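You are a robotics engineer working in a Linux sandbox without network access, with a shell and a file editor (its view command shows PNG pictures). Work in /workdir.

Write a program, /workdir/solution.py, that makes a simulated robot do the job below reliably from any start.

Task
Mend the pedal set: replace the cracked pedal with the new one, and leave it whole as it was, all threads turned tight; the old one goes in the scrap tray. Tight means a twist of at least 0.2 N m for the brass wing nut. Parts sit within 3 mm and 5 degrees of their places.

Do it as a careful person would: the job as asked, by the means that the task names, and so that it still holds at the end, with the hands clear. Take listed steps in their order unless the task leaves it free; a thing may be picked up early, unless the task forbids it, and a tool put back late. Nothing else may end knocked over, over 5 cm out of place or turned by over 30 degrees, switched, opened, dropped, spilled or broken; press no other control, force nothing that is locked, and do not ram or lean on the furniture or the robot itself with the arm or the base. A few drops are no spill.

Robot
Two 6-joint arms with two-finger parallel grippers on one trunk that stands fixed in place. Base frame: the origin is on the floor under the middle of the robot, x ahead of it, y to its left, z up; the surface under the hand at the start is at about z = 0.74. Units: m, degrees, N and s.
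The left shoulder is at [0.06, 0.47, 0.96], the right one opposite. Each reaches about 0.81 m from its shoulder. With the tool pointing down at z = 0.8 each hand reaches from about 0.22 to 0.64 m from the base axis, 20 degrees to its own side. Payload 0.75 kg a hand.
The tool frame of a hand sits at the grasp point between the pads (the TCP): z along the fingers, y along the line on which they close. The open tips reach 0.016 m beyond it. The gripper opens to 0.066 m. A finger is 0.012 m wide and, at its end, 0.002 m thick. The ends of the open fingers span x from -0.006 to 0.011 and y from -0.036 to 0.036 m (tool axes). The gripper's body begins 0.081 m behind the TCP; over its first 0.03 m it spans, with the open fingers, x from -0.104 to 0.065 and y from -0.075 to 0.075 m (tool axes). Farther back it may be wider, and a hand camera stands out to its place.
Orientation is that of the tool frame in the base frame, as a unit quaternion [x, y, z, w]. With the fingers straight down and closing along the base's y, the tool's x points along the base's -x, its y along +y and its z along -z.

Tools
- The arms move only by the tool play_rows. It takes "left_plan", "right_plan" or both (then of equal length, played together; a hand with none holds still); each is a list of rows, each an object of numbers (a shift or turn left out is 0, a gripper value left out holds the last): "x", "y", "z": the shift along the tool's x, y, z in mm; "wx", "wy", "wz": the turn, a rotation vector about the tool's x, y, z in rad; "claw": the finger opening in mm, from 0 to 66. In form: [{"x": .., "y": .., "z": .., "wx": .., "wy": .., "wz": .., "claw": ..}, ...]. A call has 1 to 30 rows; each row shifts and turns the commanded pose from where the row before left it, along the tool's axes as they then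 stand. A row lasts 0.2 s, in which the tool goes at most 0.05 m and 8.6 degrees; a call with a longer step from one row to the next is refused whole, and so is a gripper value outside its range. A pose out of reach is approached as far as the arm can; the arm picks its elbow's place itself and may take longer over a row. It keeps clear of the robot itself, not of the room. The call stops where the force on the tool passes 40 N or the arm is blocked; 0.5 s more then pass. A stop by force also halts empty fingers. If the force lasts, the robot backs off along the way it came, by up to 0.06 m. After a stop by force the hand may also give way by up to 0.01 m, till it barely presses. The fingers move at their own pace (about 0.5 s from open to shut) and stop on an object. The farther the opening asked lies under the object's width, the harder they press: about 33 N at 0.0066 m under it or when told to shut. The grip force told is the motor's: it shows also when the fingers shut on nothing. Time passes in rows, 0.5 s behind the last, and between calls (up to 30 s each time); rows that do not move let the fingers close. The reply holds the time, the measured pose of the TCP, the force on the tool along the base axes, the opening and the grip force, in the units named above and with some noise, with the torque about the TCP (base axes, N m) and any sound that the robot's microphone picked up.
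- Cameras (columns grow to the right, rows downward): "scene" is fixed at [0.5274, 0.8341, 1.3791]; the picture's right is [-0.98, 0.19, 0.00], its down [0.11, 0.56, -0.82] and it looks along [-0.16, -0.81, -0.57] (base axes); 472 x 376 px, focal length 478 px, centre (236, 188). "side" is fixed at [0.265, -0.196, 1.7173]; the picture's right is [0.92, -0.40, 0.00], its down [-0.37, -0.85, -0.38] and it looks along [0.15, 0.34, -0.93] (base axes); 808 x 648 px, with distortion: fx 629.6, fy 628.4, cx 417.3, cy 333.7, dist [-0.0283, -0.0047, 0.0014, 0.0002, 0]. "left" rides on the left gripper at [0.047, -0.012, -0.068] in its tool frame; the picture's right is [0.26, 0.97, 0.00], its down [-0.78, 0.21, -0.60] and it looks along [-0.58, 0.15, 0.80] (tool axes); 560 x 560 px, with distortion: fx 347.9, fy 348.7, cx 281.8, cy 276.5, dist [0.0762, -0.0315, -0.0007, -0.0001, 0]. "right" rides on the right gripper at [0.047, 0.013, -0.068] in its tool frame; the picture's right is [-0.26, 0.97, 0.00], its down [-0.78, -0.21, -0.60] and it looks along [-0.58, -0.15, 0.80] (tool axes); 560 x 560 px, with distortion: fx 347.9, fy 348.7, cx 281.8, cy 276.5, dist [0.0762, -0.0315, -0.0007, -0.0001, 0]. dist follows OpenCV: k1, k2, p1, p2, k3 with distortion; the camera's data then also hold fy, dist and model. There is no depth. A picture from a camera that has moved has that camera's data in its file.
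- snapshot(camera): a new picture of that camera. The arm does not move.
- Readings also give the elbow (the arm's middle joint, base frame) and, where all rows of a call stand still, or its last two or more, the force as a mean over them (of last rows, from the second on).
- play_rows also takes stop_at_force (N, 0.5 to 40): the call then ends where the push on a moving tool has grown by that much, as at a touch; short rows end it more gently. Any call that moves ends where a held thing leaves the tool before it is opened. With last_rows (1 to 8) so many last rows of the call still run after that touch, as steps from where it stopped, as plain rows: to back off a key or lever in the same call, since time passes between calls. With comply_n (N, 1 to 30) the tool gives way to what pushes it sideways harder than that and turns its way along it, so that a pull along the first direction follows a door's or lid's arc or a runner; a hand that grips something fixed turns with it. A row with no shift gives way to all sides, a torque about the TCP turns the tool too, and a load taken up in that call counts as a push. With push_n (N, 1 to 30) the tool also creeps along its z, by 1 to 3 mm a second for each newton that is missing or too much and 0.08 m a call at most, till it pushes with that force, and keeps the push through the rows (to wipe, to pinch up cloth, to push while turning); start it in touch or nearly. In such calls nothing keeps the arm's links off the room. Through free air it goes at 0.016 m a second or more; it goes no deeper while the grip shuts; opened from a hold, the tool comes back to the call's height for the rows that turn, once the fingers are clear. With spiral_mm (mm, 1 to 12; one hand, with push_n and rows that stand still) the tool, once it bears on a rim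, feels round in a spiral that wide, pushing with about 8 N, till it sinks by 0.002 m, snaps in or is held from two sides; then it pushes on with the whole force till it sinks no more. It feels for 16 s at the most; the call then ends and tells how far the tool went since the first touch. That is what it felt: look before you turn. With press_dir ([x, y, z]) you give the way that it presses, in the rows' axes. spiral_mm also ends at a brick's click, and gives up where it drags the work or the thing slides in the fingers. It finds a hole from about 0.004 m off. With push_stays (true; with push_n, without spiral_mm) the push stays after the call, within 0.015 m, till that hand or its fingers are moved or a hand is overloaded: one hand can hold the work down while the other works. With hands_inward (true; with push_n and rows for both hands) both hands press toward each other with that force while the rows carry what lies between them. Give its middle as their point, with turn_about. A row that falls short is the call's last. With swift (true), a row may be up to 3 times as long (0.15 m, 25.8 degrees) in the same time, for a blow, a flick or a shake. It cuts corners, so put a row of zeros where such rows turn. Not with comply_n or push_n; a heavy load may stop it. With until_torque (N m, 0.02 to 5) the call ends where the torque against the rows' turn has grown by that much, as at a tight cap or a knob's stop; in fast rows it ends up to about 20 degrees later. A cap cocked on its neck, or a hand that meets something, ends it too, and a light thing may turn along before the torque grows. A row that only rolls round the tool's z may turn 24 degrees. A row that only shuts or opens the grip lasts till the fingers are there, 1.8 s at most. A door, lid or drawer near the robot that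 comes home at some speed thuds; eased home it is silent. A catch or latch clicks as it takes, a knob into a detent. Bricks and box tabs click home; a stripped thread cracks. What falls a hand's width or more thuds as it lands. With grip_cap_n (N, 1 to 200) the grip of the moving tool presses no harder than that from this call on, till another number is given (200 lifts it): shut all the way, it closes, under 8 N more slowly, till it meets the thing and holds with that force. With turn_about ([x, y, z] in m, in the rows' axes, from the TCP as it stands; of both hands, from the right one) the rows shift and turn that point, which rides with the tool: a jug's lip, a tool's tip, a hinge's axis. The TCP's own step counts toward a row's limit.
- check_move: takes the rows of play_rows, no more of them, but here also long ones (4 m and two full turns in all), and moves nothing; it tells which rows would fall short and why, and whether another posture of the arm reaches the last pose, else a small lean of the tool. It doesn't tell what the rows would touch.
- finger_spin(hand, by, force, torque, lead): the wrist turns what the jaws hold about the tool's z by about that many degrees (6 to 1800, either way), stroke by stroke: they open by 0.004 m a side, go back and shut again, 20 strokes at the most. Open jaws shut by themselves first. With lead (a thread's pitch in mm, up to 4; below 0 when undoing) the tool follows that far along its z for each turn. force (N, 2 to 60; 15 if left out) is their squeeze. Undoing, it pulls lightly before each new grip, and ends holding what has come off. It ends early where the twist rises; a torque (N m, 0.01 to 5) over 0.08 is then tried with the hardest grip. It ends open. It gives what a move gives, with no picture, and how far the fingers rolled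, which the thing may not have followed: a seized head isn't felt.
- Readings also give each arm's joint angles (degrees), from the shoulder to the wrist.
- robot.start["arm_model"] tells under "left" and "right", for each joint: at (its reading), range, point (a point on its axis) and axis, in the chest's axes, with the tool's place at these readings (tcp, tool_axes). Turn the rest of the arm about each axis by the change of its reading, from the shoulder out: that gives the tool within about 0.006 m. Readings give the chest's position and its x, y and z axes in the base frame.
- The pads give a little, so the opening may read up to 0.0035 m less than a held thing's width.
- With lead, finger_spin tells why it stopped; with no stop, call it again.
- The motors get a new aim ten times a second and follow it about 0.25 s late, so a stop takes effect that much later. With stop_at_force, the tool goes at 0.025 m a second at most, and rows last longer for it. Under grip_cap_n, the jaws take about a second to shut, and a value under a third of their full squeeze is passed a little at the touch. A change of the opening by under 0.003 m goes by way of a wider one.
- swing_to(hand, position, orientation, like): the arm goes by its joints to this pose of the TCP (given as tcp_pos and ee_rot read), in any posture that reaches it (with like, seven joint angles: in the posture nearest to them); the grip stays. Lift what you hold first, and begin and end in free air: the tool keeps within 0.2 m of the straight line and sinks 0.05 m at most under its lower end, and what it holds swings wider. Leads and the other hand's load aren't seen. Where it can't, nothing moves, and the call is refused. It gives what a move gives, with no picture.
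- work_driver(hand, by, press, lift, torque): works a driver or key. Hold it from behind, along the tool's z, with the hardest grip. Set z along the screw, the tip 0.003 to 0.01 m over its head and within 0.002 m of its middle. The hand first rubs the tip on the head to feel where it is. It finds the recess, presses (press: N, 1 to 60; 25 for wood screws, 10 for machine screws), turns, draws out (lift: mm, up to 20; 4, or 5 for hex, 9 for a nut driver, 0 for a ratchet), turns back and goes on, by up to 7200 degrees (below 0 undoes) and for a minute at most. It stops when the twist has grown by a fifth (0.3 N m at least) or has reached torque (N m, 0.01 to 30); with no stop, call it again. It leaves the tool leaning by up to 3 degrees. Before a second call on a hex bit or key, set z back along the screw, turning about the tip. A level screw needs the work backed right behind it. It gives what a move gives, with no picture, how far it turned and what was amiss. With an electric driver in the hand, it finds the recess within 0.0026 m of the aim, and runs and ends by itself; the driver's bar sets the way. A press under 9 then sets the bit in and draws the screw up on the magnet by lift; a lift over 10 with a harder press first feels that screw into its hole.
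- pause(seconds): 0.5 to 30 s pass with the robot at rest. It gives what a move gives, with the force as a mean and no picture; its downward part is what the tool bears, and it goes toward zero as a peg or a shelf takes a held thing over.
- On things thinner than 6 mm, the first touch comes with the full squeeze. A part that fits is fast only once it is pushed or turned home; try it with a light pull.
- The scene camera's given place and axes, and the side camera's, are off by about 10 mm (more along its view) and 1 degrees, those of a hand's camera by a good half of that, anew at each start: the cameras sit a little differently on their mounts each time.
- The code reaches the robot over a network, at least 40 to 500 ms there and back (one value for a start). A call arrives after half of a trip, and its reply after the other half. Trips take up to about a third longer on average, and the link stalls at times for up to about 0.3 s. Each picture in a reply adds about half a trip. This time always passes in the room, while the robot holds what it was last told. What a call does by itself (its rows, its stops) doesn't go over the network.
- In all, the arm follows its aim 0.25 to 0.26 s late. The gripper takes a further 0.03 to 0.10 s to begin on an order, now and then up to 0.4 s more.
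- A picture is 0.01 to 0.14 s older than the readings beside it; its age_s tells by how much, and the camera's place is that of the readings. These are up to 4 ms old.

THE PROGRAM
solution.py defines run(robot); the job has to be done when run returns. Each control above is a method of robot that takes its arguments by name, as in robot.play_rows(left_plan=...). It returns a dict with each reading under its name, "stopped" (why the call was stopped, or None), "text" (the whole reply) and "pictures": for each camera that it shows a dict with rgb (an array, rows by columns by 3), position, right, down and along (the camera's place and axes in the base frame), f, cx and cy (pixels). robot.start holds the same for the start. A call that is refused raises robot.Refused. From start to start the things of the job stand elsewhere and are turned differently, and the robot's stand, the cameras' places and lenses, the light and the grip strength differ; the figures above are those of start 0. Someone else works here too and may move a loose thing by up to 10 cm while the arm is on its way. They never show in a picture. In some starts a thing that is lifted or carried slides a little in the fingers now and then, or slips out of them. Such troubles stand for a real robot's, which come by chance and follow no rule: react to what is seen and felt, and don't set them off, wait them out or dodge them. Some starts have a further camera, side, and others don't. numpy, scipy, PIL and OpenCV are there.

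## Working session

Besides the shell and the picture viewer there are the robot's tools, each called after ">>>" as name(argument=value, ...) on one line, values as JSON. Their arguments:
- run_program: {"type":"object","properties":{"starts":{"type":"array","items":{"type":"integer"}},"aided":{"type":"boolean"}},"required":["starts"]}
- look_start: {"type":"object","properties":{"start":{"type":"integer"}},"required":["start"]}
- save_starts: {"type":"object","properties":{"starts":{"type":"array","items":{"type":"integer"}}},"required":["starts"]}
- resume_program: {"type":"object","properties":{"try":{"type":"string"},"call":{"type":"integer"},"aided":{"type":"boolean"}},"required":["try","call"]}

Start 0 reads:
t: 0.0
left_tcp_pos: [0.3405, 0.4664, 1.0078]
left_ee_rot: [0.0, 1.0, 0.0, -0.009]
left_force: [0.4, -0.8, 0.3]
left_wrist_torque: [-0.06, 0.0, -0.04]
left_gripper_width: 0.0661
left_gripper_force: 0.1
left_joint angles: [0.7, -13.1, 0.0, 114.2, 0.1, 79.9, 0.6]
left_elbow: [0.0506, 0.4719, 1.2681]
right_tcp_pos: [0.2833, 0.0427, 0.9708]
right_ee_rot: [-0.004, 1.0, -0.011, -0.005]
right_force: [-1.9, -4.8, -1.7]
right_wrist_torque: [0.1, -0.01, 0.01]
right_gripper_width: 0.0659
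right_gripper_force: 0.1
right_joint angles: [66.4, 52.2, 0.0, 23.7, 0.1, 105.6, 65.9]
right_elbow: [0.1679, -0.2188, 1.0973]
chest position: [0.0001, -0.0001, 0.96]
chest axes: [[1.0, 0.0, 0.0], [0.0, 1.0, 0.0], [0.0, 0.0, 1.0]]
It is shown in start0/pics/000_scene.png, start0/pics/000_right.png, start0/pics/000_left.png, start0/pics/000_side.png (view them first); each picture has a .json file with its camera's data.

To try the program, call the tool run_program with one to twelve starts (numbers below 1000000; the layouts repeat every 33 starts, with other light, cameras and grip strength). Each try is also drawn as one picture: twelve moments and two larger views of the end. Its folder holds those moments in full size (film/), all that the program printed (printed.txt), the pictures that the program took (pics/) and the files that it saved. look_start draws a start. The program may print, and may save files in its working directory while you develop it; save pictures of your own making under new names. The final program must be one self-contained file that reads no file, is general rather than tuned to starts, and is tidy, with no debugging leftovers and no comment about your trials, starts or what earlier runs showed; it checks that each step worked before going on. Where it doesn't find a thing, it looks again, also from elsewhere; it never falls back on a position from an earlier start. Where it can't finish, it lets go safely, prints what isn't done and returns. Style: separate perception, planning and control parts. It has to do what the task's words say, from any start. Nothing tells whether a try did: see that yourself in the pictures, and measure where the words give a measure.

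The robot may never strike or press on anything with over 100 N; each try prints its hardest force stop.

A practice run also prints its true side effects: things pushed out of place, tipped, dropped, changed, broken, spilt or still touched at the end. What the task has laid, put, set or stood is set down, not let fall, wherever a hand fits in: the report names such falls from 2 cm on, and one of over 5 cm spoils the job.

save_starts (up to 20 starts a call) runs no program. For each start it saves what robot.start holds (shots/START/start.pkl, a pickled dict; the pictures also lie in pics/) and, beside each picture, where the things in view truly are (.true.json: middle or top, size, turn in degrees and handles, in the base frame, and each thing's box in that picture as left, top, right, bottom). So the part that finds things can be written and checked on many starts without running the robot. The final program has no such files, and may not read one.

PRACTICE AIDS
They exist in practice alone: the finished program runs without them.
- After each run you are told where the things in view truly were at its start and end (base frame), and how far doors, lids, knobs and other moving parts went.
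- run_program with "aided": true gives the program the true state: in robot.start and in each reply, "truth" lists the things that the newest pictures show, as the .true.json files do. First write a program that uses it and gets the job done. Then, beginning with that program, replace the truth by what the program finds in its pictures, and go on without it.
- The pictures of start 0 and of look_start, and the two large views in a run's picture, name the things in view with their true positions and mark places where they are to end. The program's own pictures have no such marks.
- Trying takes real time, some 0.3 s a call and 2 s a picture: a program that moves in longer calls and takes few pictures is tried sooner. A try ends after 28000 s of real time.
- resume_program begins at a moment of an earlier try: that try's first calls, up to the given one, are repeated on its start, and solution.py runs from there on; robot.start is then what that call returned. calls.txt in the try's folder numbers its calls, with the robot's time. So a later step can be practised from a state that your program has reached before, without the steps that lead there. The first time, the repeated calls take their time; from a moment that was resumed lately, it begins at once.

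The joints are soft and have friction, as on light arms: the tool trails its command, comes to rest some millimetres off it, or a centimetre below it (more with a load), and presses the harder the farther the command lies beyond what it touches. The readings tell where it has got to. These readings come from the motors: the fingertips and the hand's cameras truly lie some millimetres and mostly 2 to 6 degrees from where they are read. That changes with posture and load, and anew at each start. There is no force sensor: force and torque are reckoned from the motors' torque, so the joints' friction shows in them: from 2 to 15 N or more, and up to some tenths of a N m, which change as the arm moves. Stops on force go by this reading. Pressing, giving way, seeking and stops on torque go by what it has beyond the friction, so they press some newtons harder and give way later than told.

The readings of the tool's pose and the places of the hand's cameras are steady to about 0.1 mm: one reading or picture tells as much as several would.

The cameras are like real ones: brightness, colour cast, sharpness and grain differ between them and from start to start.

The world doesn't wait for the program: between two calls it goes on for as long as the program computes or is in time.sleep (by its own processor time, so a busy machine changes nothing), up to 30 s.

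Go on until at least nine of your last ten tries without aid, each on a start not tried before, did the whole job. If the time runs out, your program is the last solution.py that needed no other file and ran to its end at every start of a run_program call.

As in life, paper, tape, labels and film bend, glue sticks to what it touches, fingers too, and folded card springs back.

```bash
cd /workdir; ls -laR . | head -50; cat start0/pics/*.json; nproc; free -g; python3 -V; python3 -c "import cv2, scipy, numpy; print(cv2.__version__, scipy.__version__, numpy.__version__)"
```

```text
.:
total 16
drwxr-xr-x  4 agent agent 4096 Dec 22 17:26 .
drwxr-xr-x 22 root  root  4096 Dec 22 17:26 ..
drwxr-xr-x  2 agent agent 4096 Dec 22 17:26 pics
drwxr-xr-x  3 agent agent 4096 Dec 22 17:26 start0

./pics:
total 8
drwxr-xr-x 2 agent agent 4096 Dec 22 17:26 .
drwxr-xr-x 4 agent agent 4096 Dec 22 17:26 ..

./start0:
total 12
drwxr-xr-x 3 agent agent 4096 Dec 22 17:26 .
drwxr-xr-x 4 agent agent 4096 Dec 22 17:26 ..
drwxr-xr-x 2 agent agent 4096 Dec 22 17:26 pics

./start0/pics:
total 1676
drwxr-xr-x 2 agent agent   4096 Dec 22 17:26 .
drwxr-xr-x 3 agent agent   4096 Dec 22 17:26 ..
-rw-r--r-- 1 agent agent    277 Jan  1  1970 000_left.json
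-rw-r--r-- 1 agent agent 408364 Jan  1  1970 000_left.png
-rw-r--r-- 1 agent agent    279 Jan  1  1970 000_right.json
-rw-r--r-- 1 agent agent 350245 Jan  1  1970 000_right.png
-rw-r--r-- 1 agent agent    197 Jan  1  1970 000_scene.json
-rw-r--r-- 1 agent agent 262470 Jan  1  1970 000_scene.png
-rw-r--r-- 1 agent agent    276 Jan  1  1970 000_side.json
-rw-r--r-- 1 agent agent 662048 Jan  1  1970 000_side.png
{"position": [0.2946, 0.4538, 1.0763], "right": [-0.2565, 0.9665, 0.0045], "down": [0.7864, 0.206, 0.5824], "along": [0.5619, 0.1529, -0.8129], "f": 347.9, "cx": 281.8, "cy": 276.5, "fy": 348.7, "dist": [0.0762, -0.0315, -0.0007, -0.0001, 0], "model": "radial", "age_s": 0.036}{"position": [0.2376, 0.0573, 1.0383], "right": [0.2456, 0.969, -0.0242], "down": [0.7842, -0.1841, 0.5926], "along": [0.5697, -0.1645, -0.8051], "f": 347.9, "cx": 281.8, "cy": 276.5, "fy": 348.7, "dist": [0.0762, -0.0315, -0.0007, -0.0001, 0], "model": "radial", "age_s": 0.028}{"position": [0.5274, 0.8341, 1.3791], "right": [-0.982, 0.1888, 0.0], "down": [0.1074, 0.5586, -0.8225], "along": [-0.1553, -0.8077, -0.5688], "f": 478.1, "cx": 236.0, "cy": 188.0, "age_s": 0.024}{"position": [0.265, -0.196, 1.7173], "right": [0.9158, -0.4017, 0.0], "down": [-0.3722, -0.8485, -0.3761], "along": [0.1511, 0.3444, -0.9266], "f": 629.6, "cx": 417.3, "cy": 333.7, "fy": 628.4, "dist": [-0.0283, -0.0047, 0.0014, 0.0002, 0], "model": "radial", "age_s": 0.033}2
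               total        used        free      shared  buff/cache   available
Mem:               3           0           3           0           0           3
Swap:              0           0           0
Python 3.13.15
4.12.0 1.16.1 2.3.5
```

View /workdir/start0/pics/000_scene.png

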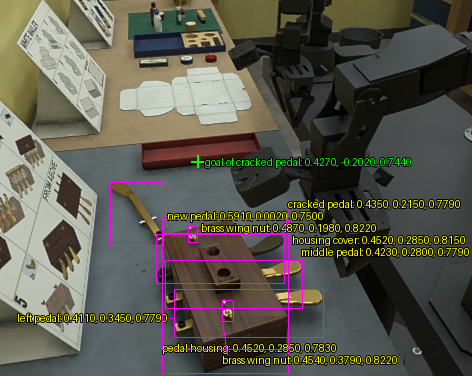

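View /workdir/start0/pics/000_right.png

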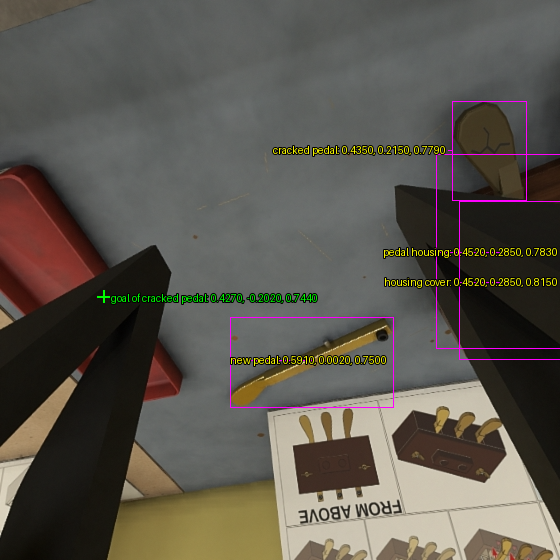

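View /workdir/start0/pics/000_left.png

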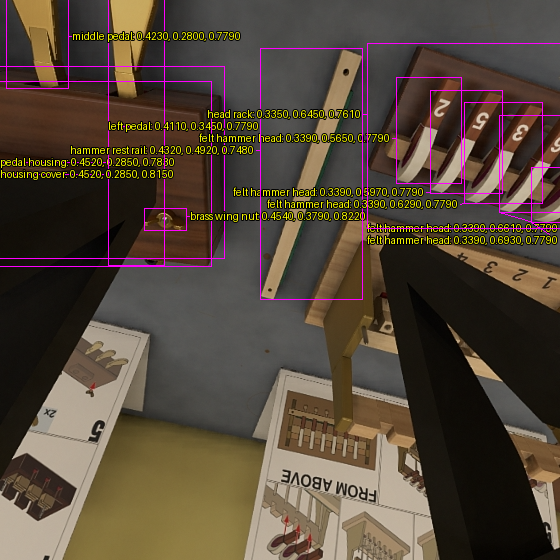

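View /workdir/start0/pics/000_side.png

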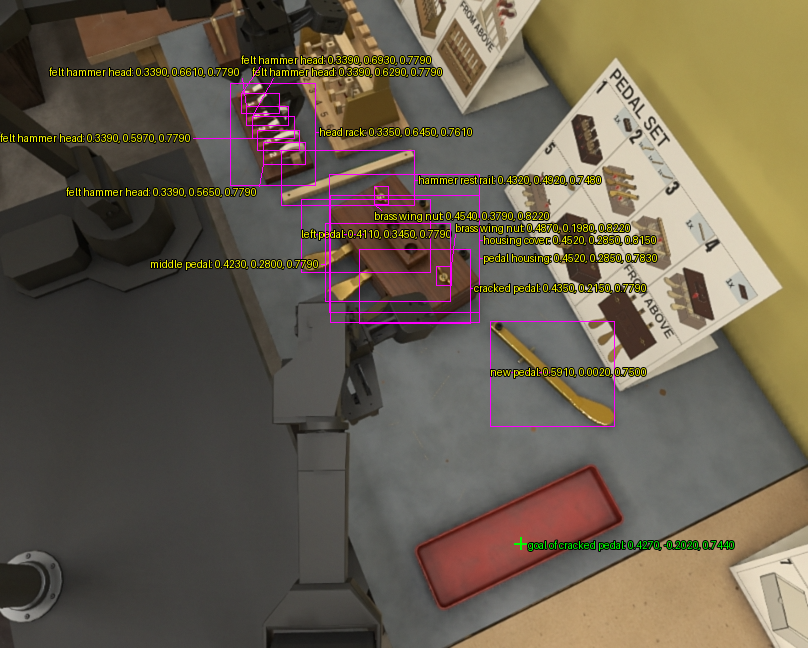

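>>> save_starts(starts=[0,1,2,3,4,5,6,7,8,9,10,11,12,13,14,15,16,17,18,19])

```text
shots/0: start.pkl, pics/000_scene.true.json, pics/000_right.true.json, pics/000_left.true.json, pics/000_side.true.json
shots/1: start.pkl, pics/000_scene.true.json, pics/000_right.true.json, pics/000_left.true.json, pics/000_side.true.json
shots/2: start.pkl, pics/000_scene.true.json, pics/000_right.true.json, pics/000_left.true.json, pics/000_side.true.json
shots/3: start.pkl, pics/000_scene.true.json, pics/000_right.true.json, pics/000_left.true.json, pics/000_side.true.json
shots/4: start.pkl, pics/000_scene.true.json, pics/000_right.true.json, pics/000_left.true.json, pics/000_side.true.json
shots/5: start.pkl, pics/000_scene.true.json, pics/000_right.true.json, pics/000_left.true.json, pics/000_side.true.json
shots/6: start.pkl, pics/000_scene.true.json, pics/000_right.true.json, pics/000_left.true.json, pics/000_side.true.json
shots/7: start.pkl, pics/000_scene.true.json, pics/000_right.true.json, pics/000_left.true.json, pics/000_side.true.json
shots/8: start.pkl, pics/000_scene.true.json, pics/000_right.true.json, pics/000_left.true.json, pics/000_side.true.json
shots/9: start.pkl, pics/000_scene.true.json, pics/000_right.true.json, pics/000_left.true.json, pics/000_side.true.json
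shots/10: start.pkl, pics/000_scene.true.json, pics/000_right.true.json, pics/000_left.true.json, pics/000_side.true.json
shots/11: start.pkl, pics/000_scene.true.json, pics/000_right.true.json, pics/000_left.true.json, pics/000_side.true.json
shots/12: start.pkl, pics/000_scene.true.json, pics/000_right.true.json, pics/000_left.true.json, pics/000_side.true.json
shots/13: start.pkl, pics/000_scene.true.json, pics/000_right.true.json, pics/000_left.true.json, pics/000_side.true.json
shots/14: start.pkl, pics/000_scene.true.json, pics/000_right.true.json, pics/000_left.true.json, pics/000_side.true.json
shots/15: start.pkl, pics/000_scene.true.json, pics/000_right.true.json, pics/000_left.true.json, pics/000_side.true.json
shots/16: start.pkl, pics/000_scene.true.json, pics/000_right.true.json, pics/000_left.true.json, pics/000_side.true.json
shots/17: start.pkl, pics/000_scene.true.json, pics/000_right.true.json, pics/000_left.true.json, pics/000_side.true.json
shots/18: start.pkl, pics/000_scene.true.json, pics/000_right.true.json, pics/000_left.true.json, pics/000_side.true.json
shots/19: start.pkl, pics/000_scene.true.json, pics/000_right.true.json, pics/000_left.true.json, pics/000_side.true.json
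```

>>> save_starts(starts=[20,21,22,23,24,25,26,27,28,29,30,31,32])

```text
shots/20: start.pkl, pics/000_scene.true.json, pics/000_right.true.json, pics/000_left.true.json, pics/000_side.true.json
shots/21: start.pkl, pics/000_scene.true.json, pics/000_right.true.json, pics/000_left.true.json, pics/000_side.true.json
shots/22: start.pkl, pics/000_scene.true.json, pics/000_right.true.json, pics/000_left.true.json, pics/000_side.true.json
shots/23: start.pkl, pics/000_scene.true.json, pics/000_right.true.json, pics/000_left.true.json, pics/000_side.true.json
shots/24: start.pkl, pics/000_scene.true.json, pics/000_right.true.json, pics/000_left.true.json, pics/000_side.true.json
shots/25: start.pkl, pics/000_scene.true.json, pics/000_right.true.json, pics/000_left.true.json, pics/000_side.true.json
shots/26: start.pkl, pics/000_scene.true.json, pics/000_right.true.json, pics/000_left.true.json, pics/000_side.true.json
shots/27: start.pkl, pics/000_scene.true.json, pics/000_right.true.json, pics/000_left.true.json, pics/000_side.true.json
shots/28: start.pkl, pics/000_scene.true.json, pics/000_right.true.json, pics/000_left.true.json, pics/000_side.true.json
shots/29: start.pkl, pics/000_scene.true.json, pics/000_right.true.json, pics/000_left.true.json, pics/000_side.true.json
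shots/30: start.pkl, pics/000_scene.true.json, pics/000_right.true.json, pics/000_left.true.json, pics/000_side.true.json
shots/31: start.pkl, pics/000_scene.true.json, pics/000_right.true.json, pics/000_left.true.json, pics/000_side.true.json
shots/32: start.pkl, pics/000_scene.true.json, pics/000_right.true.json, pics/000_left.true.json, pics/000_side.true.json
```

```bash
cd /workdir; ls shots/0 shots/0/pics; cat shots/0/pics/000_side.true.json; echo; python3 -c "
import pickle
d=pickle.load(open('shots/0/start.pkl','rb'))
for k,v in d.items():
    if k=='pictures':
        for c,p in v.items(): print(c,{a:(b if a!='rgb' else b.shape) for a,b in p.items()})
    else: print(k,':',v)
"
```

```text
shots/0:
pics
start.pkl

shots/0/pics:
000_left.json
000_left.png
000_left.true.json
000_right.json
000_right.png
000_right.true.json
000_scene.json
000_scene.png
000_scene.true.json
000_side.json
000_side.png
000_side.true.json
{"time_s": 0.0, "things": [{"name": "pedal housing", "centre": [0.452, 0.285, 0.783], "size": [0.25, 0.136, 0.086], "yaw": -80.0, "tilt": 0, "foot_top_z": [0.74, 0.825], "box": [330, 195, 479, 322]}, {"name": "left pedal", "centre": [0.411, 0.345, 0.779], "size": [0.051, 0.246, 0.021], "yaw": -80.0, "tilt": 0, "foot_top_z": [0.769, 0.79], "box": [301, 199, 430, 272]}, {"name": "middle pedal", "centre": [0.423, 0.28, 0.779], "size": [0.038, 0.246, 0.021], "yaw": -80.0, "tilt": 0, "foot_top_z": [0.769, 0.79], "box": [325, 223, 450, 301]}, {"name": "new pedal", "centre": [0.591, 0.002, 0.75], "size": [0.051, 0.246, 0.021], "yaw": 20.0, "tilt": 0, "foot_top_z": [0.74, 0.761], "box": [490, 321, 614, 426]}, {"name": "housing cover", "centre": [0.452, 0.285, 0.815], "size": [0.25, 0.135, 0.038], "yaw": -80.0, "tilt": 0, "foot_top_z": [0.796, 0.834], "box":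 [329, 174, 479, 312]}, {"name": "brass wing nut", "centre": [0.454, 0.379, 0.822], "size": [0.038, 0.014, 0.019], "yaw": -80.0, "tilt": 0, "foot_top_z": [0.812, 0.831], "box": [374, 186, 388, 204]}, {"name": "brass wing nut", "centre": [0.487, 0.198, 0.822], "size": [0.038, 0.014, 0.019], "yaw": -80.0, "tilt": 0, "foot_top_z": [0.812, 0.831], "box": [436, 266, 451, 285]}, {"name": "cracked pedal", "centre": [0.435, 0.215, 0.779], "size": [0.051, 0.246, 0.021], "yaw": -80.0, "tilt": 0, "foot_top_z": [0.769, 0.79], "box": [359, 249, 470, 323]}, {"name": "brass scrap", "top": [0.427, -0.202, 0.744], "size": [0.089, 0.294], "yaw": -90.0}, {"name": "felt hammer head", "centre": [0.339, 0.565, 0.779], "size": [0.01, 0.077, 0.029], "yaw": -90.0, "tilt": 0, "foot_top_z": [0.765, 0.794], "box": [263, 142, 305, 164]}, {"name": "felt hammer head", "centre": [0.339, 0.597, 0.779], "size": [0.01, 0.077, 0.019], "yaw": -90.0, "tilt": 0, "foot_top_z": [0.77, 0.789], "box": [257, 130, 299, 150]}, {"name": "hammer rest rail", "centre": [0.432, 0.492, 0.748], "size": [0.256, 0.02, 0.016], "yaw": -1.0, "tilt": 0, "foot_top_z": [0.74, 0.756], "box": [281, 150, 414, 205]}, {"name": "felt hammer head", "centre": [0.339, 0.629, 0.779], "size": [0.01, 0.077, 0.026], "yaw": -90.0, "tilt": 0, "foot_top_z": [0.767, 0.792], "box": [252, 116, 294, 138]}, {"name": "felt hammer head", "centre": [0.339, 0.661, 0.779], "size": [0.01, 0.077, 0.016], "yaw": -90.0, "tilt": 0, "foot_top_z": [0.771, 0.787], "box": [246, 106, 288, 125]}, {"name": "head rack", "centre": [0.335, 0.645, 0.761], "size": [0.21, 0.095, 0.042], "yaw": -90.0, "tilt": 0, "foot_top_z": [0.74, 0.782], "box": [230, 83, 315, 185]}, {"name": "felt hammer head", "centre": [0.339, 0.693, 0.779], "size": [0.01, 0.077, 0.032], "yaw": -90.0, "tilt":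 0, "foot_top_z": [0.763, 0.795], "box": [241, 93, 279, 113]}]}
stopped : None
text : t: 0.0
left_tcp_pos: [0.3405, 0.4664, 1.0078]
left_ee_rot: [0.0, 1.0, 0.0, -0.009]
left_force: [0.4, -0.8, 0.3]
left_wrist_torque: [-0.06, 0.0, -0.04]
left_gripper_width: 0.0661
left_gripper_force: 0.1
left_joint angles: [0.7, -13.1, 0.0, 114.2, 0.1, 79.9, 0.6]
left_elbow: [0.0506, 0.4719, 1.2681]
right_tcp_pos: [0.2833, 0.0427, 0.9708]
right_ee_rot: [-0.004, 1.0, -0.011, -0.005]
right_force: [-1.9, -4.8, -1.7]
right_wrist_torque: [0.1, -0.01, 0.01]
right_gripper_width: 0.0659
right_gripper_force: 0.1
right_joint angles: [66.4, 52.2, 0.0, 23.7, 0.1, 105.6, 65.9]
right_elbow: [0.1679, -0.2188, 1.0973]
chest position: [0.0001, -0.0001, 0.96]
chest axes: [[1.0, 0.0, 0.0], [0.0, 1.0, 0.0], [0.0, 0.0, 1.0]]
t : 0.0
left_tcp_pos : [0.3405, 0.4664, 1.0078]
left_ee_rot : [0.0, 1.0, 0.0, -0.009]
left_force : [0.4, -0.8, 0.3]
left_wrist_torque : [-0.06, 0.0, -0.04]
left_gripper_width : 0.0661
left_gripper_force : 0.1
left_joint angles : [0.7, -13.1, 0.0, 114.2, 0.1, 79.9, 0.6]
left_elbow : [0.0506, 0.4719, 1.2681]
right_tcp_pos : [0.2833, 0.0427, 0.9708]
right_ee_rot : [-0.004, 1.0, -0.011, -0.005]
right_force : [-1.9, -4.8, -1.7]
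right_wrist_torque : [0.1, -0.01, 0.01]
right_gripper_width : 0.0659
right_gripper_force : 0.1
right_joint angles : [66.4, 52.2, 0.0, 23.7, 0.1, 105.6, 65.9]
right_elbow : [0.1679, -0.2188, 1.0973]
chest position : [0.0001, -0.0001, 0.96]
chest axes : [[1.0, 0.0, 0.0], [0.0, 1.0, 0.0], [0.0, 0.0, 1.0]]
scene {'position': array([0.5274, 0.8341, 1.3791]), 'right': array([-0.982 ,  0.1888,  0.    ]), 'down': array([ 0.1074,  0.5586, -0.8225]), 'along': array([-0.1553, -0.8077, -0.5688]), 'f': 478.1, 'cx': 236.0, 'cy': 188.0, 'age_s': 0.024, 'rgb': (376, 472, 3)}
right {'position': array([0.2376, 0.0573, 1.0383]), 'right': array([ 0.2456,  0.969 , -0.0242]), 'down': array([ 0.7842, -0.1841,  0.5926]), 'along': array([ 0.5697, -0.1645, -0.8051]), 'f': 347.9, 'cx': 281.8, 'cy': 276.5, 'fy': 348.7, 'dist': array([ 0.0762, -0.0315, -0.0007, -0.0001,  0.    ]), 'model': 'radial', 'age_s': 0.028, 'rgb': (560, 560, 3)}
left {'position': array([0.2946, 0.4538, 1.0763]), 'right': array([-0.2565,  0.9665,  0.0045]), 'down': array([0.7864, 0.206 , 0.5824]), 'along': array([ 0.5619,  0.1529, -0.8129]), 'f': 347.9, 'cx': 281.8, 'cy': 276.5, 'fy': 348.7, 'dist': array([ 0.0762, -0.0315, -0.0007, -0.0001,  0.    ]), 'model': 'radial', 'age_s': 0.036, 'rgb': (560, 560, 3)}
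side {'position': array([ 0.265 , -0.196 ,  1.7173]), 'right': array([ 0.9158, -0.4017,  0.    ]), 'down': array([-0.3722, -0.8485, -0.3761]), 'along': array([ 0.1511,  0.3444, -0.9266]), 'f': 629.6, 'cx': 417.3, 'cy': 333.7, 'fy': 628.4, 'dist': array([-0.0283, -0.0047,  0.0014,  0.0002,  0.    ]), 'model': 'radial', 'age_s': 0.033, 'rgb': (648, 808, 3)}
arm_model : {'left': {'at': [0.69, -13.08, 0.0, 114.25, 0.06, 79.91, 0.61], 'range': [[-175.0, 175.0], [-104.0, 70.0], [0.0, 0.0], [2.0, 178.0], [-175.0, 175.0], [-105.0, 126.0], [-175.0, 175.0]], 'point': [[0.06, 0.47, -0.0481], [0.06, 0.47, 0.0], [0.06, 0.47, 0.0], [0.0501, 0.4701, 0.3057], [0.2463, 0.4677, 0.267], [0.3444, 0.4665, 0.2476], [0.3424, 0.4665, 0.1429]], 'axis': [[0.0, 0.0, -1.0], [0.0121, 0.9999, 0.0], [0.0, 0.0, 0.0], [0.0121, 0.9999, 0.0], [-0.981, 0.0119, 0.1937], [0.0119, 0.9999, -0.0009], [0.0188, 0.0007, 0.9998]], 'slides': [False, False, False, False, False, False, False], 'tcp': [0.3407, 0.4664, 0.0479], 'tool_axes': [[-0.9998, 0.0005, 0.018], [0.0005, 1.0, -0.0007], [-0.018, -0.0007, -0.9998]]}, 'right': {'at': [66.45, 52.16, 0.0, 23.68, 0.06, 105.62, 65.89], 'range': [[-175.0, 175.0], [-104.0, 70.0], [0.0, 0.0], [2.0, 178.0], [-175.0, 175.0], [-105.0, 126.0], [-175.0, 175.0]], 'point': [[0.06, -0.47, -0.048], [0.06, -0.47, 0.0], [0.06, -0.47, 0.0], [0.1693, -0.2193, 0.137], [0.2467, -0.0415, 0.1859], [0.2855, 0.0473, 0.2104], [0.2843, 0.0449, 0.1057]], 'axis': [[0.0, 0.0, 1.0], [-0.9167, 0.3996, 0.0], [0.0, 0.0, 0.0], [-0.9167, 0.3996, 0.0], [0.3874, 0.8889, 0.2445], [-0.9168, 0.3993, 0.0011], [-0.0112, -0.023, -0.9997]], 'slides': [False, False, False, False, False, False, False], 'tcp': [0.2833, 0.0427, 0.0107], 'tool_axes': [[-0.9999, -0.0091, 0.0106], [-0.0094, 0.9997, -0.0229], [-0.0104, -0.023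, -0.9997]]}}
```

```bash
cd /workdir; cat > tab.py <<'E'
import pickle,json,glob,os
import numpy as np
for s in range(33):
    d=pickle.load(open(f'shots/{s}/start.pkl','rb'))
    th={}
    for f in glob.glob(f'shots/{s}/pics/*.true.json'):
        for t in json.load(open(f))['things']:
            key=(t['name'],tuple(t.get('centre',t.get('top'))))
            th[key]=t
    print('==',s,list(d['pictures']), 'L',d['left_tcp_pos'],'R',d['right_tcp_pos'],'chest',d['chest position'], 'scene',d['pictures']['scene']['position'], d['pictures']['scene']['rgb'].shape, d['pictures']['left']['rgb'].shape,d['pictures']['left']['f'])
    out=[]
    for (n,c),t in sorted(th.items()):
        if 'pedal' in n or 'scrap' in n:
            out.append(f"{n.replace(' pedal','').replace('pedal ','')}{list(c)}y{t['yaw']}")
    print('   ',' '.join(out))
E
python3 tab.py
```

```text
== 0 ['scene', 'right', 'left', 'side'] L [0.3405, 0.4664, 1.0078] R [0.2833, 0.0427, 0.9708] chest [0.0001, -0.0001, 0.96] scene [0.5274 0.8341 1.3791] (376, 472, 3) (560, 560, 3) 347.9
    brass scrap[0.427, -0.202, 0.744]y-90.0 cracked[0.435, 0.215, 0.779]y-80.0 left[0.411, 0.345, 0.779]y-80.0 middle[0.423, 0.28, 0.779]y-80.0 new[0.591, 0.002, 0.75]y20.0 housing[0.452, 0.285, 0.783]y-80.0
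== 1 ['scene', 'right', 'left', 'side'] L [0.4199, 0.3415, 1.0671] R [0.3408, -0.0893, 1.0053] chest [-0.0, 0.0001, 0.96] scene [0.0972 0.2128 2.0474] (376, 472, 3) (560, 560, 3) 347.9
    brass scrap[0.427, -0.202, 0.744]y-90.0 cracked[0.388, 0.124, 0.779]y-148.0 left[0.5, 0.195, 0.779]y-148.0 middle[0.444, 0.159, 0.779]y-148.0 new[0.476, -0.07, 0.75]y73.0 housing[0.46, 0.134, 0.783]y-148.0 scrap tray[0.427, -0.202, 0.754]y-90.0
== 2 ['scene', 'right', 'left', 'side'] L [0.3342, 0.2523, 1.0783] R [0.3494, -0.0381, 1.0186] chest [0.0, -0.0, 0.9601] scene [ 0.1986 -0.9596  1.5651] (376, 472, 3) (560, 560, 3) 347.9
    brass scrap[0.427, -0.252, 0.744]y-90.0 cracked[0.375, 0.109, 0.779]y-125.0 left[0.452, 0.217, 0.779]y-125.0 middle[0.413, 0.163, 0.779]y-125.0 new[0.453, -0.074, 0.75]y-82.0 housing[0.437, 0.146, 0.783]y-125.0 scrap tray[0.427, -0.252, 0.754]y-90.0
== 3 ['scene', 'right', 'left', 'side'] L [0.3597, 0.2122, 0.9944] R [0.342, -0.0831, 1.0126] chest [0.0002, 0.0002, 0.9599] scene [-0.333   0.6056  2.1478] (376, 472, 3) (560, 560, 3) 347.9
    brass scrap[0.477, -0.352, 0.744]y-90.0 cracked[0.422, 0.028, 0.779]y-70.0 left[0.377, 0.153, 0.779]y-70.0 middle[0.4, 0.09, 0.779]y-70.0 new[0.54, -0.176, 0.75]y39.0 housing[0.428, 0.1, 0.783]y-70.0
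== 4 ['scene', 'right', 'left', 'side'] L [0.3262, 0.2626, 1.0785] R [0.3421, -0.0847, 1.0374] chest [-0.0001, 0.0, 0.9601] scene [0.2727 0.7111 1.3125] (376, 472, 3) (560, 560, 3) 347.9
    brass scrap[0.427, -0.252, 0.744]y-90.0 cracked[0.431, 0.079, 0.779]y-68.0 left[0.381, 0.202, 0.779]y-68.0 middle[0.406, 0.14, 0.779]y-68.0 new[0.442, -0.088, 0.75]y-112.0 housing[0.434, 0.152, 0.783]y-68.0 scrap tray[0.427, -0.252, 0.754]y-90.0
== 5 ['scene', 'right', 'left', 'side'] L [0.364, 0.2061, 1.0187] R [0.2853, -0.0406, 1.0472] chest [0.0, 0.0001, 0.96] scene [0.5469 0.633  1.436 ] (376, 472, 3) (560, 560, 3) 347.9
    brass scrap[0.427, -0.252, 0.744]y-90.0 cracked[0.489, 0.062, 0.779]y-76.0 left[0.457, 0.191, 0.779]y-76.0 middle[0.473, 0.127, 0.779]y-76.0 new[0.374, -0.079, 0.75]y-80.0 housing[0.502, 0.134, 0.783]y-76.0 scrap tray[0.427, -0.252, 0.754]y-90.0
== 6 ['scene', 'right', 'left', 'side'] L [0.2639, 0.1199, 1.0863] R [0.3124, -0.1647, 1.0389] chest [-0.0001, -0.0002, 0.96] scene [0.2297 0.5715 1.4095] (376, 472, 3) (560, 560, 3) 347.9
    brass scrap[0.477, -0.352, 0.744]y-90.0 cracked[0.391, -0.012, 0.779]y-120.0 left[0.456, 0.103, 0.779]y-120.0 middle[0.423, 0.045, 0.779]y-120.0 new[0.47, -0.21, 0.75]y-106.0 housing[0.449, 0.031, 0.783]y-120.0 scrap tray[0.477, -0.352, 0.754]y-90.0
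== 7 ['scene', 'right', 'left', 'side'] L [0.4225, 0.4203, 1.0032] R [0.3509, 0.0088, 0.9711] chest [-0.0, -0.0, 0.96] scene [ 0.1078 -0.3153  1.6101] (376, 472, 3) (560, 560, 3) 347.9
    brass scrap[0.477, -0.202, 0.744]y-90.0 cracked[0.393, 0.267, 0.779]y-146.0 left[0.503, 0.34, 0.779]y-146.0 middle[0.448, 0.303, 0.779]y-146.0 new[0.522, 0.039, 0.75]y-74.0 housing[0.464, 0.279, 0.783]y-146.0 scrap tray[0.477, -0.202, 0.754]y-90.0
== 8 ['scene', 'right', 'left', 'side'] L [0.416, 0.2317, 1.0105] R [0.3464, -0.0589, 1.0341] chest [0.0, 0.0001, 0.96] scene [ 0.1133 -0.823   1.6607] (376, 472, 3) (560, 560, 3) 347.9
    brass scrap[0.55, -0.214, 0.744]y81.0 cracked[0.516, 0.081, 0.779]y-84.0 left[0.503, 0.213, 0.779]y-84.0 middle[0.51, 0.147, 0.779]y-84.0 new[0.542, -0.055, 0.75]y-103.0 housing[0.539, 0.15, 0.783]y-84.0 scrap tray[0.55, -0.214, 0.754]y81.0
== 9 ['scene', 'right', 'left', 'side'] L [0.3446, 0.2375, 1.0817] R [0.3382, -0.0992, 1.0164] chest [0.0, -0.0001, 0.9601] scene [0.2644 0.6749 1.4128] (376, 472, 3) (560, 560, 3) 347.9
    brass scrap[0.427, -0.202, 0.744]y-90.0 cracked[0.37, 0.105, 0.779]y-134.0 left[0.462, 0.2, 0.779]y-134.0 middle[0.416, 0.153, 0.779]y-134.0 new[0.368, -0.069, 0.75]y-89.0 housing[0.438, 0.132, 0.783]y-134.0 scrap tray[0.427, -0.202, 0.754]y-90.0
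== 10 ['scene', 'right', 'left', 'side'] L [0.3532, 0.2242, 1.0264] R [0.3339, -0.1144, 1.0501] chest [0.0, -0.0, 0.96] scene [ 0.7924 -0.4609  1.5858] (376, 472, 3) (560, 560, 3) 347.9
    brass scrap[0.527, -0.302, 0.744]y-90.0 cracked[0.487, 0.027, 0.779]y-55.0 left[0.41, 0.135, 0.779]y-55.0 middle[0.449, 0.081, 0.779]y-55.0 new[0.449, -0.152, 0.75]y-87.0 housing[0.473, 0.098, 0.783]y-55.0 scrap tray[0.527, -0.302, 0.754]y-90.0
== 11 ['scene', 'right', 'left', 'side'] L [0.3296, 0.1287, 1.0166] R [0.3259, -0.1362, 1.0056] chest [-0.0002, -0.0001, 0.96] scene [ 0.7291 -0.4144  1.5857] (376, 472, 3) (560, 560, 3) 347.9
    brass scrap[0.427, -0.302, 0.744]y-90.0 cracked[0.445, 0.007, 0.779]y-61.0 left[0.382, 0.123, 0.779]y-61.0 middle[0.414, 0.065, 0.779]y-61.0 new[0.384, -0.145, 0.75]y-95.0 housing[0.44, 0.079, 0.783]y-61.0 scrap tray[0.427, -0.302, 0.754]y-90.0
== 12 ['scene', 'right', 'left', 'side'] L [0.3206, 0.1492, 1.0416] R [0.3441, -0.0716, 0.9722] chest [0.0, -0.0001, 0.96] scene [0.2691 0.6447 1.3319] (376, 472, 3) (560, 560, 3) 347.9
    brass scrap[0.477, -0.302, 0.744]y-90.0 cracked[0.531, 0.048, 0.779]y-66.0 left[0.477, 0.169, 0.779]y-66.0 middle[0.504, 0.109, 0.779]y-66.0 new[0.41, -0.147, 0.75]y-114.0 housing[0.531, 0.121, 0.783]y-66.0 scrap tray[0.477, -0.302, 0.754]y-90.0
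== 13 ['scene', 'right', 'left', 'side'] L [0.2997, 0.1885, 1.0995] R [0.3372, -0.1003, 0.9724] chest [0.0001, -0.0001, 0.96] scene [0.4077 0.6403 1.3601] (376, 472, 3) (560, 560, 3) 347.9
    brass scrap[0.477, -0.352, 0.744]y-90.0 cracked[0.429, 0.048, 0.779]y-105.0 left[0.463, 0.176, 0.779]y-105.0 middle[0.446, 0.112, 0.779]y-105.0 new[0.42, -0.197, 0.75]y-122.0 housing[0.475, 0.104, 0.783]y-105.0 scrap tray[0.477, -0.352, 0.754]y-90.0
== 14 ['scene', 'right', 'left', 'side'] L [0.4344, 0.3752, 1.05] R [0.2875, -0.0135, 1.0378] chest [0.0, 0.0001, 0.96] scene [ 0.0333 -0.7392  1.7428] (376, 472, 3) (560, 560, 3) 347.9
    brass scrap[0.427, -0.252, 0.744]y-90.0 cracked[0.493, 0.119, 0.779]y-57.0 left[0.42, 0.23, 0.779]y-57.0 middle[0.457, 0.174, 0.779]y-57.0 new[0.511, -0.068, 0.75]y-83.0 housing[0.482, 0.191, 0.783]y-57.0
== 15 ['scene', 'right', 'left', 'side'] L [0.2658, 0.1159, 1.0671] R [0.3323, -0.1183, 1.0496] chest [-0.0001, 0.0, 0.9599] scene [0.0579 0.5103 1.8675] (376, 472, 3) (560, 560, 3) 347.9
    brass scrap[0.427, -0.302, 0.744]y-90.0 cracked[0.429, 0.038, 0.779]y-111.0 left[0.477, 0.162, 0.779]y-111.0 middle[0.453, 0.1, 0.779]y-111.0 new[0.354, -0.153, 0.75]y-100.0 housing[0.481, 0.089, 0.783]y-111.0 scrap tray[0.427, -0.302, 0.754]y-90.0
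== 16 ['scene', 'right', 'left', 'side'] L [0.3276, 0.261, 1.077] R [0.2872, -0.0202, 1.0556] chest [-0.0, -0.0001, 0.96] scene [0.1067 0.7844 1.7912] (376, 472, 3) (560, 560, 3) 347.9
    brass scrap[0.427, -0.302, 0.744]y-90.0 cracked[0.518, 0.133, 0.779]y-64.0 left[0.46, 0.252, 0.779]y-64.0 middle[0.489, 0.192, 0.779]y-64.0 new[0.486, -0.066, 0.75]y-78.0 housing[0.516, 0.205, 0.783]y-64.0 scrap tray[0.427, -0.302, 0.754]y-90.0
== 17 ['scene', 'right', 'left', 'side'] L [0.4104, 0.3015, 1.036] R [0.3512, -0.0049, 0.9916] chest [0.0001, -0.0001, 0.9599] scene [0.0478 0.9357 1.649 ] (376, 472, 3) (560, 560, 3) 347.9
    brass scrap[0.427, -0.202, 0.744]y-90.0 cracked[0.448, 0.204, 0.779]y-143.0 left[0.553, 0.284, 0.779]y-143.0 middle[0.5, 0.244, 0.779]y-143.0 new[0.482, -0.044, 0.75]y101.0 housing[0.518, 0.22, 0.783]y-143.0 scrap tray[0.427, -0.202, 0.754]y-90.0
== 18 ['scene', 'right', 'left', 'side'] L [0.3324, 0.2933, 1.0861] R [0.3505, -0.0123, 0.9708] chest [-0.0001, -0.0002, 0.96] scene [0.1635 0.7697 1.8   ] (376, 472, 3) (560, 560, 3) 347.9
    brass scrap[0.477, -0.252, 0.744]y-90.0 cracked[0.592, 0.16, 0.779]y-37.0 left[0.485, 0.239, 0.779]y-37.0 middle[0.539, 0.2, 0.779]y-37.0 new[0.559, -0.013, 0.75]y-80.0 housing[0.556, 0.223, 0.783]y-37.0 scrap tray[0.477, -0.252, 0.754]y-90.0
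== 19 ['scene', 'right', 'left', 'side'] L [0.328, 0.1314, 0.9996] R [0.2713, -0.1007, 1.0711] chest [-0.0, -0.0002, 0.96] scene [0.2171 0.6554 1.3999] (376, 472, 3) (560, 560, 3) 347.9
    brass scrap[0.427, -0.302, 0.744]y-90.0 cracked[0.435, 0.021, 0.779]y-107.0 left[0.473, 0.148, 0.779]y-107.0 middle[0.454, 0.085, 0.779]y-107.0 new[0.452, -0.149, 0.75]y-82.0 housing[0.482, 0.076, 0.783]y-107.0 scrap tray[0.427, -0.302, 0.754]y-90.0
== 20 ['scene', 'right', 'left', 'side'] L [0.3489, 0.2895, 1.0859] R [0.3469, -0.0541, 0.9716] chest [-0.0, -0.0, 0.9598] scene [0.1018 0.6362 1.393 ] (376, 472, 3) (560, 560, 3) 347.9
    brass scrap[0.477, -0.202, 0.744]y-90.0 cracked[0.509, 0.178, 0.779]y-123.0 left[0.582, 0.289, 0.779]y-123.0 middle[0.545, 0.233, 0.779]y-123.0 new[0.453, -0.011, 0.75]y84.0 housing[0.57, 0.217, 0.783]y-123.0 scrap tray[0.477, -0.202, 0.754]y-90.0
== 21 ['scene', 'right', 'left', 'side'] L [0.3192, 0.1534, 1.01] R [0.3365, -0.1048, 0.9736] chest [0.0001, 0.0, 0.9602] scene [ 0.3067 -0.0542  1.7493] (376, 472, 3) (560, 560, 3) 347.9
    brass scrap[0.477, -0.252, 0.744]y-90.0 cracked[0.486, 0.037, 0.779]y-51.0 left[0.402, 0.14, 0.779]y-51.0 middle[0.444, 0.089, 0.779]y-51.0 new[0.529, -0.135, 0.75]y-97.0 housing[0.467, 0.108, 0.783]y-51.0 scrap tray[0.477, -0.252, 0.754]y-90.0
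== 22 ['scene', 'right', 'left', 'side'] L [0.3613, 0.21, 1.0137] R [0.3484, -0.044, 1.0076] chest [-0.0001, 0.0, 0.9601] scene [0.2651 0.5279 1.5497] (376, 472, 3) (560, 560, 3) 347.9
    brass scrap[0.527, -0.252, 0.744]y-90.0 cracked[0.488, 0.162, 0.779]y-146.0 left[0.598, 0.236, 0.779]y-146.0 middle[0.543, 0.199, 0.779]y-146.0 new[0.601, -0.036, 0.75]y90.0 housing[0.56, 0.174, 0.783]y-146.0 scrap tray[0.527, -0.252, 0.754]y-90.0
== 23 ['scene', 'right', 'left', 'side'] L [0.361, 0.378, 1.0091] R [0.348, -0.0487, 0.972] chest [-0.0001, 0.0003, 0.9599] scene [-0.0191  0.4337  1.5308] (376, 472, 3) (560, 560, 3) 347.9
    brass scrap[0.427, -0.252, 0.744]y-90.0 cracked[0.522, 0.156, 0.779]y-51.0 left[0.439, 0.259, 0.779]y-51.0 middle[0.481, 0.207, 0.779]y-51.0 new[0.387, -0.034, 0.75]y-89.0 housing[0.504, 0.226, 0.783]y-51.0 scrap tray[0.427, -0.252, 0.754]y-90.0
== 24 ['scene', 'right', 'left', 'side'] L [0.3194, 0.1529, 1.0475] R [0.3348, -0.1096, 0.9733] chest [-0.0002, 0.0001, 0.9601] scene [0.2877 0.6568 1.3256] (376, 472, 3) (560, 560, 3) 347.9
    brass scrap[0.477, -0.252, 0.744]y-90.0 cracked[0.416, -0.035, 0.779]y-84.0 left[0.402, 0.097, 0.779]y-84.0 middle[0.409, 0.031, 0.779]y-84.0 new[0.612, -0.03, 0.75]y11.0 housing[0.438, 0.034, 0.783]y-84.0 scrap tray[0.477, -0.252, 0.754]y-90.0
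== 25 ['scene', 'right', 'left', 'side'] L [0.4109, 0.3622, 1.0237] R [0.2841, -0.0481, 1.051] chest [-0.0001, -0.0, 0.9598] scene [-0.4943 -0.7522  2.0291] (376, 472, 3) (560, 560, 3) 347.9
    brass scrap[0.477, -0.252, 0.744]y-90.0 cracked[0.478, 0.095, 0.779]y-39.0 left[0.375, 0.179, 0.779]y-39.0 middle[0.426, 0.137, 0.779]y-39.0 new[0.481, -0.141, 0.75]y-99.0 housing[0.445, 0.16, 0.783]y-39.0
== 26 ['scene', 'right', 'left', 'side'] L [0.402, 0.2547, 1.0461] R [0.269, -0.1059, 1.065] chest [0.0002, -0.0, 0.96] scene [ 0.2199 -0.8518  1.7607] (376, 472, 3) (560, 560, 3) 347.9
    brass scrap[0.427, -0.302, 0.744]y-90.0 cracked[0.383, 0.033, 0.779]y-107.0 left[0.422, 0.16, 0.779]y-107.0 middle[0.402, 0.096, 0.779]y-107.0 new[0.488, -0.136, 0.75]y94.0 housing[0.431, 0.088, 0.783]y-107.0 scrap tray[0.427, -0.302, 0.754]y-90.0
== 27 ['scene', 'right', 'left', 'side'] L [0.3362, 0.4521, 1.023] R [0.3503, -0.0121, 0.9708] chest [0.0001, -0.0, 0.96] scene [ 0.7438 -0.4239  1.5498] (376, 472, 3) (560, 560, 3) 347.9
    brass scrap[0.477, -0.202, 0.744]y-90.0 cracked[0.439, 0.204, 0.779]y-75.0 left[0.404, 0.332, 0.779]y-75.0 middle[0.421, 0.268, 0.779]y-75.0 new[0.508, -0.016, 0.75]y-102.0 housing[0.45, 0.276, 0.783]y-75.0 scrap tray[0.477, -0.202, 0.754]y-90.0
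== 28 ['scene', 'right', 'left', 'side'] L [0.3188, 0.3624, 1.0203] R [0.3511, -0.0156, 0.9985] chest [-0.0, 0.0, 0.96] scene [0.6068 0.8153 1.807 ] (376, 472, 3) (560, 560, 3) 347.9
    brass scrap[0.427, -0.202, 0.744]y-90.0 cracked[0.422, 0.151, 0.779]y-91.0 left[0.424, 0.284, 0.779]y-91.0 middle[0.423, 0.217, 0.779]y-91.0 new[0.381, -0.015, 0.75]y78.0 housing[0.453, 0.217, 0.783]y-91.0 scrap tray[0.427, -0.202, 0.754]y-90.0
== 29 ['scene', 'right', 'left', 'side'] L [0.3785, 0.2712, 1.0654] R [0.2821, -0.0595, 1.0493] chest [-0.0, -0.0001, 0.96] scene [ 0.2427 -0.5673  1.4516] (376, 472, 3) (560, 560, 3) 347.9
    brass scrap[0.477, -0.202, 0.744]y-90.0 cracked[0.524, 0.061, 0.779]y-79.0 left[0.498, 0.191, 0.779]y-79.0 middle[0.511, 0.126, 0.779]y-79.0 new[0.448, -0.091, 0.75]y-86.0 housing[0.54, 0.131, 0.783]y-79.0 scrap tray[0.477, -0.202, 0.754]y-90.0
== 30 ['scene', 'right', 'left', 'side'] L [0.3369, 0.1053, 0.9731] R [0.3244, -0.1388, 1.0104] chest [-0.0001, 0.0001, 0.96] scene [0.279  0.6279 1.3515] (376, 472, 3) (560, 560, 3) 347.9
    brass scrap[0.427, -0.302, 0.744]y-90.0 cracked[0.466, -0.022, 0.779]y-46.0 left[0.373, 0.073, 0.779]y-46.0 middle[0.42, 0.025, 0.779]y-46.0 new[0.498, -0.186, 0.75]y-96.0 housing[0.441, 0.046, 0.783]y-46.0 scrap tray[0.427, -0.302, 0.754]y-90.0
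== 31 ['scene', 'right', 'left', 'side'] L [0.3113, 0.1687, 1.0554] R [0.2722, -0.0965, 1.0616] chest [-0.0002, 0.0, 0.96] scene [0.207  0.7054 1.366 ] (376, 472, 3) (560, 560, 3) 347.9
    brass scrap[0.488, -0.225, 0.744]y84.0 cracked[0.359, 0.048, 0.779]y-108.0 left[0.4, 0.174, 0.779]y-108.0 middle[0.379, 0.111, 0.779]y-108.0 new[0.437, -0.11, 0.75]y-91.0 housing[0.407, 0.102, 0.783]y-108.0 scrap tray[0.488, -0.225, 0.754]y84.0
== 32 ['scene', 'right', 'left', 'side'] L [0.3967, 0.2854, 1.0473] R [0.3499, -0.0242, 0.9715] chest [-0.0, 0.0, 0.9599] scene [ 0.1417 -0.8529  1.6611] (376, 472, 3) (560, 560, 3) 347.9
    brass scrap[0.477, -0.252, 0.744]y-90.0 cracked[0.551, 0.117, 0.779]y-53.0 left[0.472, 0.223, 0.779]y-53.0 middle[0.512, 0.17, 0.779]y-53.0 new[0.495, -0.07, 0.75]y-102.0 housing[0.535, 0.188, 0.783]y-53.0 scrap tray[0.477, -0.252, 0.754]y-90.0
```

```bash
cd /workdir; mkdir -p v; cat > mont.py <<'E'
import pickle,sys,cv2,numpy as np
def load(s): return pickle.load(open(f'shots/{s}/start.pkl','rb'))
def montage(ims,cols,h=None):
    H=max(i.shape[0] for i in ims);W=max(i.shape[1] for i in ims)
    rows=(len(ims)+cols-1)//cols
    o=np.zeros((rows*H,cols*W,3),np.uint8)
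    for k,i in enumerate(ims):
        o[k//cols*H:k//cols*H+i.shape[0],k%cols*W:k%cols*W+i.shape[1]]=i
    return o
def save(n,rgb): cv2.imwrite(n,np.ascontiguousarray(rgb[...,::-1]))
if __name__=='__main__':
    cam=sys.argv[1]; ss=list(map(int,sys.argv[3:]))
    save('v/m.png',montage([load(s)['pictures'][cam]['rgb'] for s in ss],int(sys.argv[2])))
E
python3 mont.py left 3 1 2 3 4 5 6
```

```text
(no output)
```

View /workdir/v/m.png

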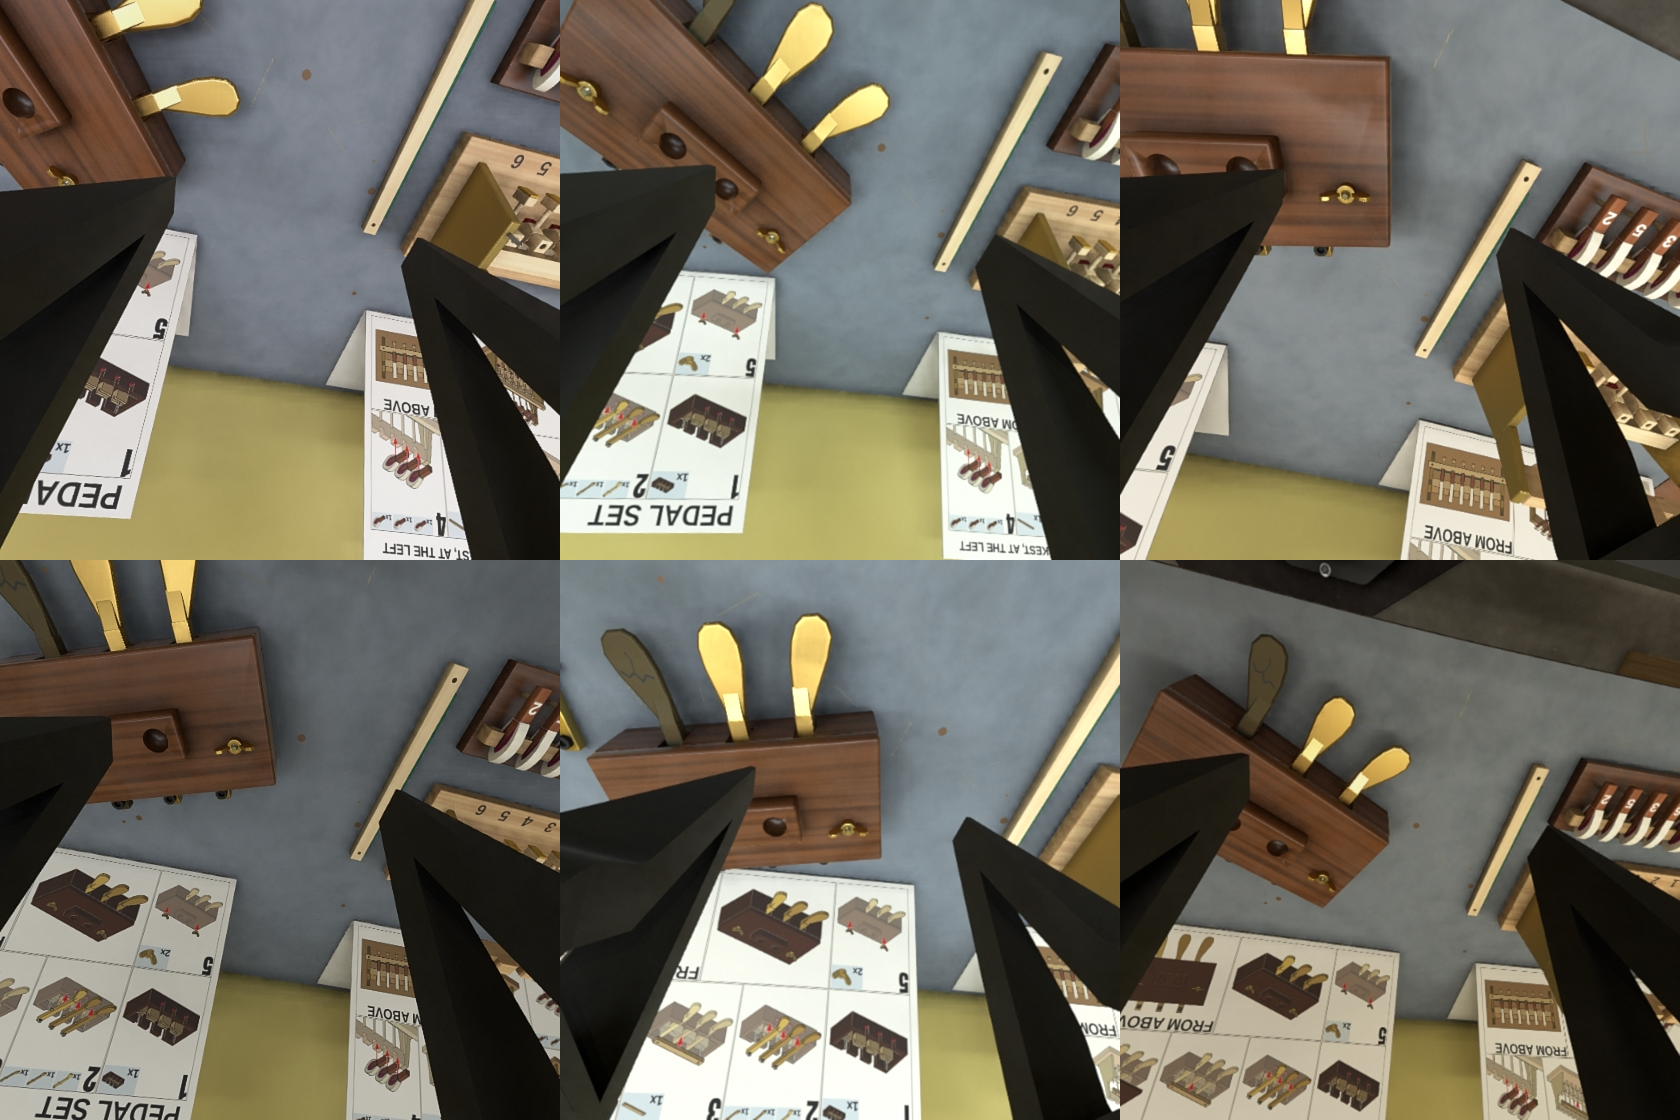

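```bash
cd /workdir; python3 mont.py right 3 1 2 3 4 5 6; cp v/m.png v/m1.png; python3 mont.py side 2 1 2 3 4; cp v/m.png v/m2.png
```

```text
(no output)
```

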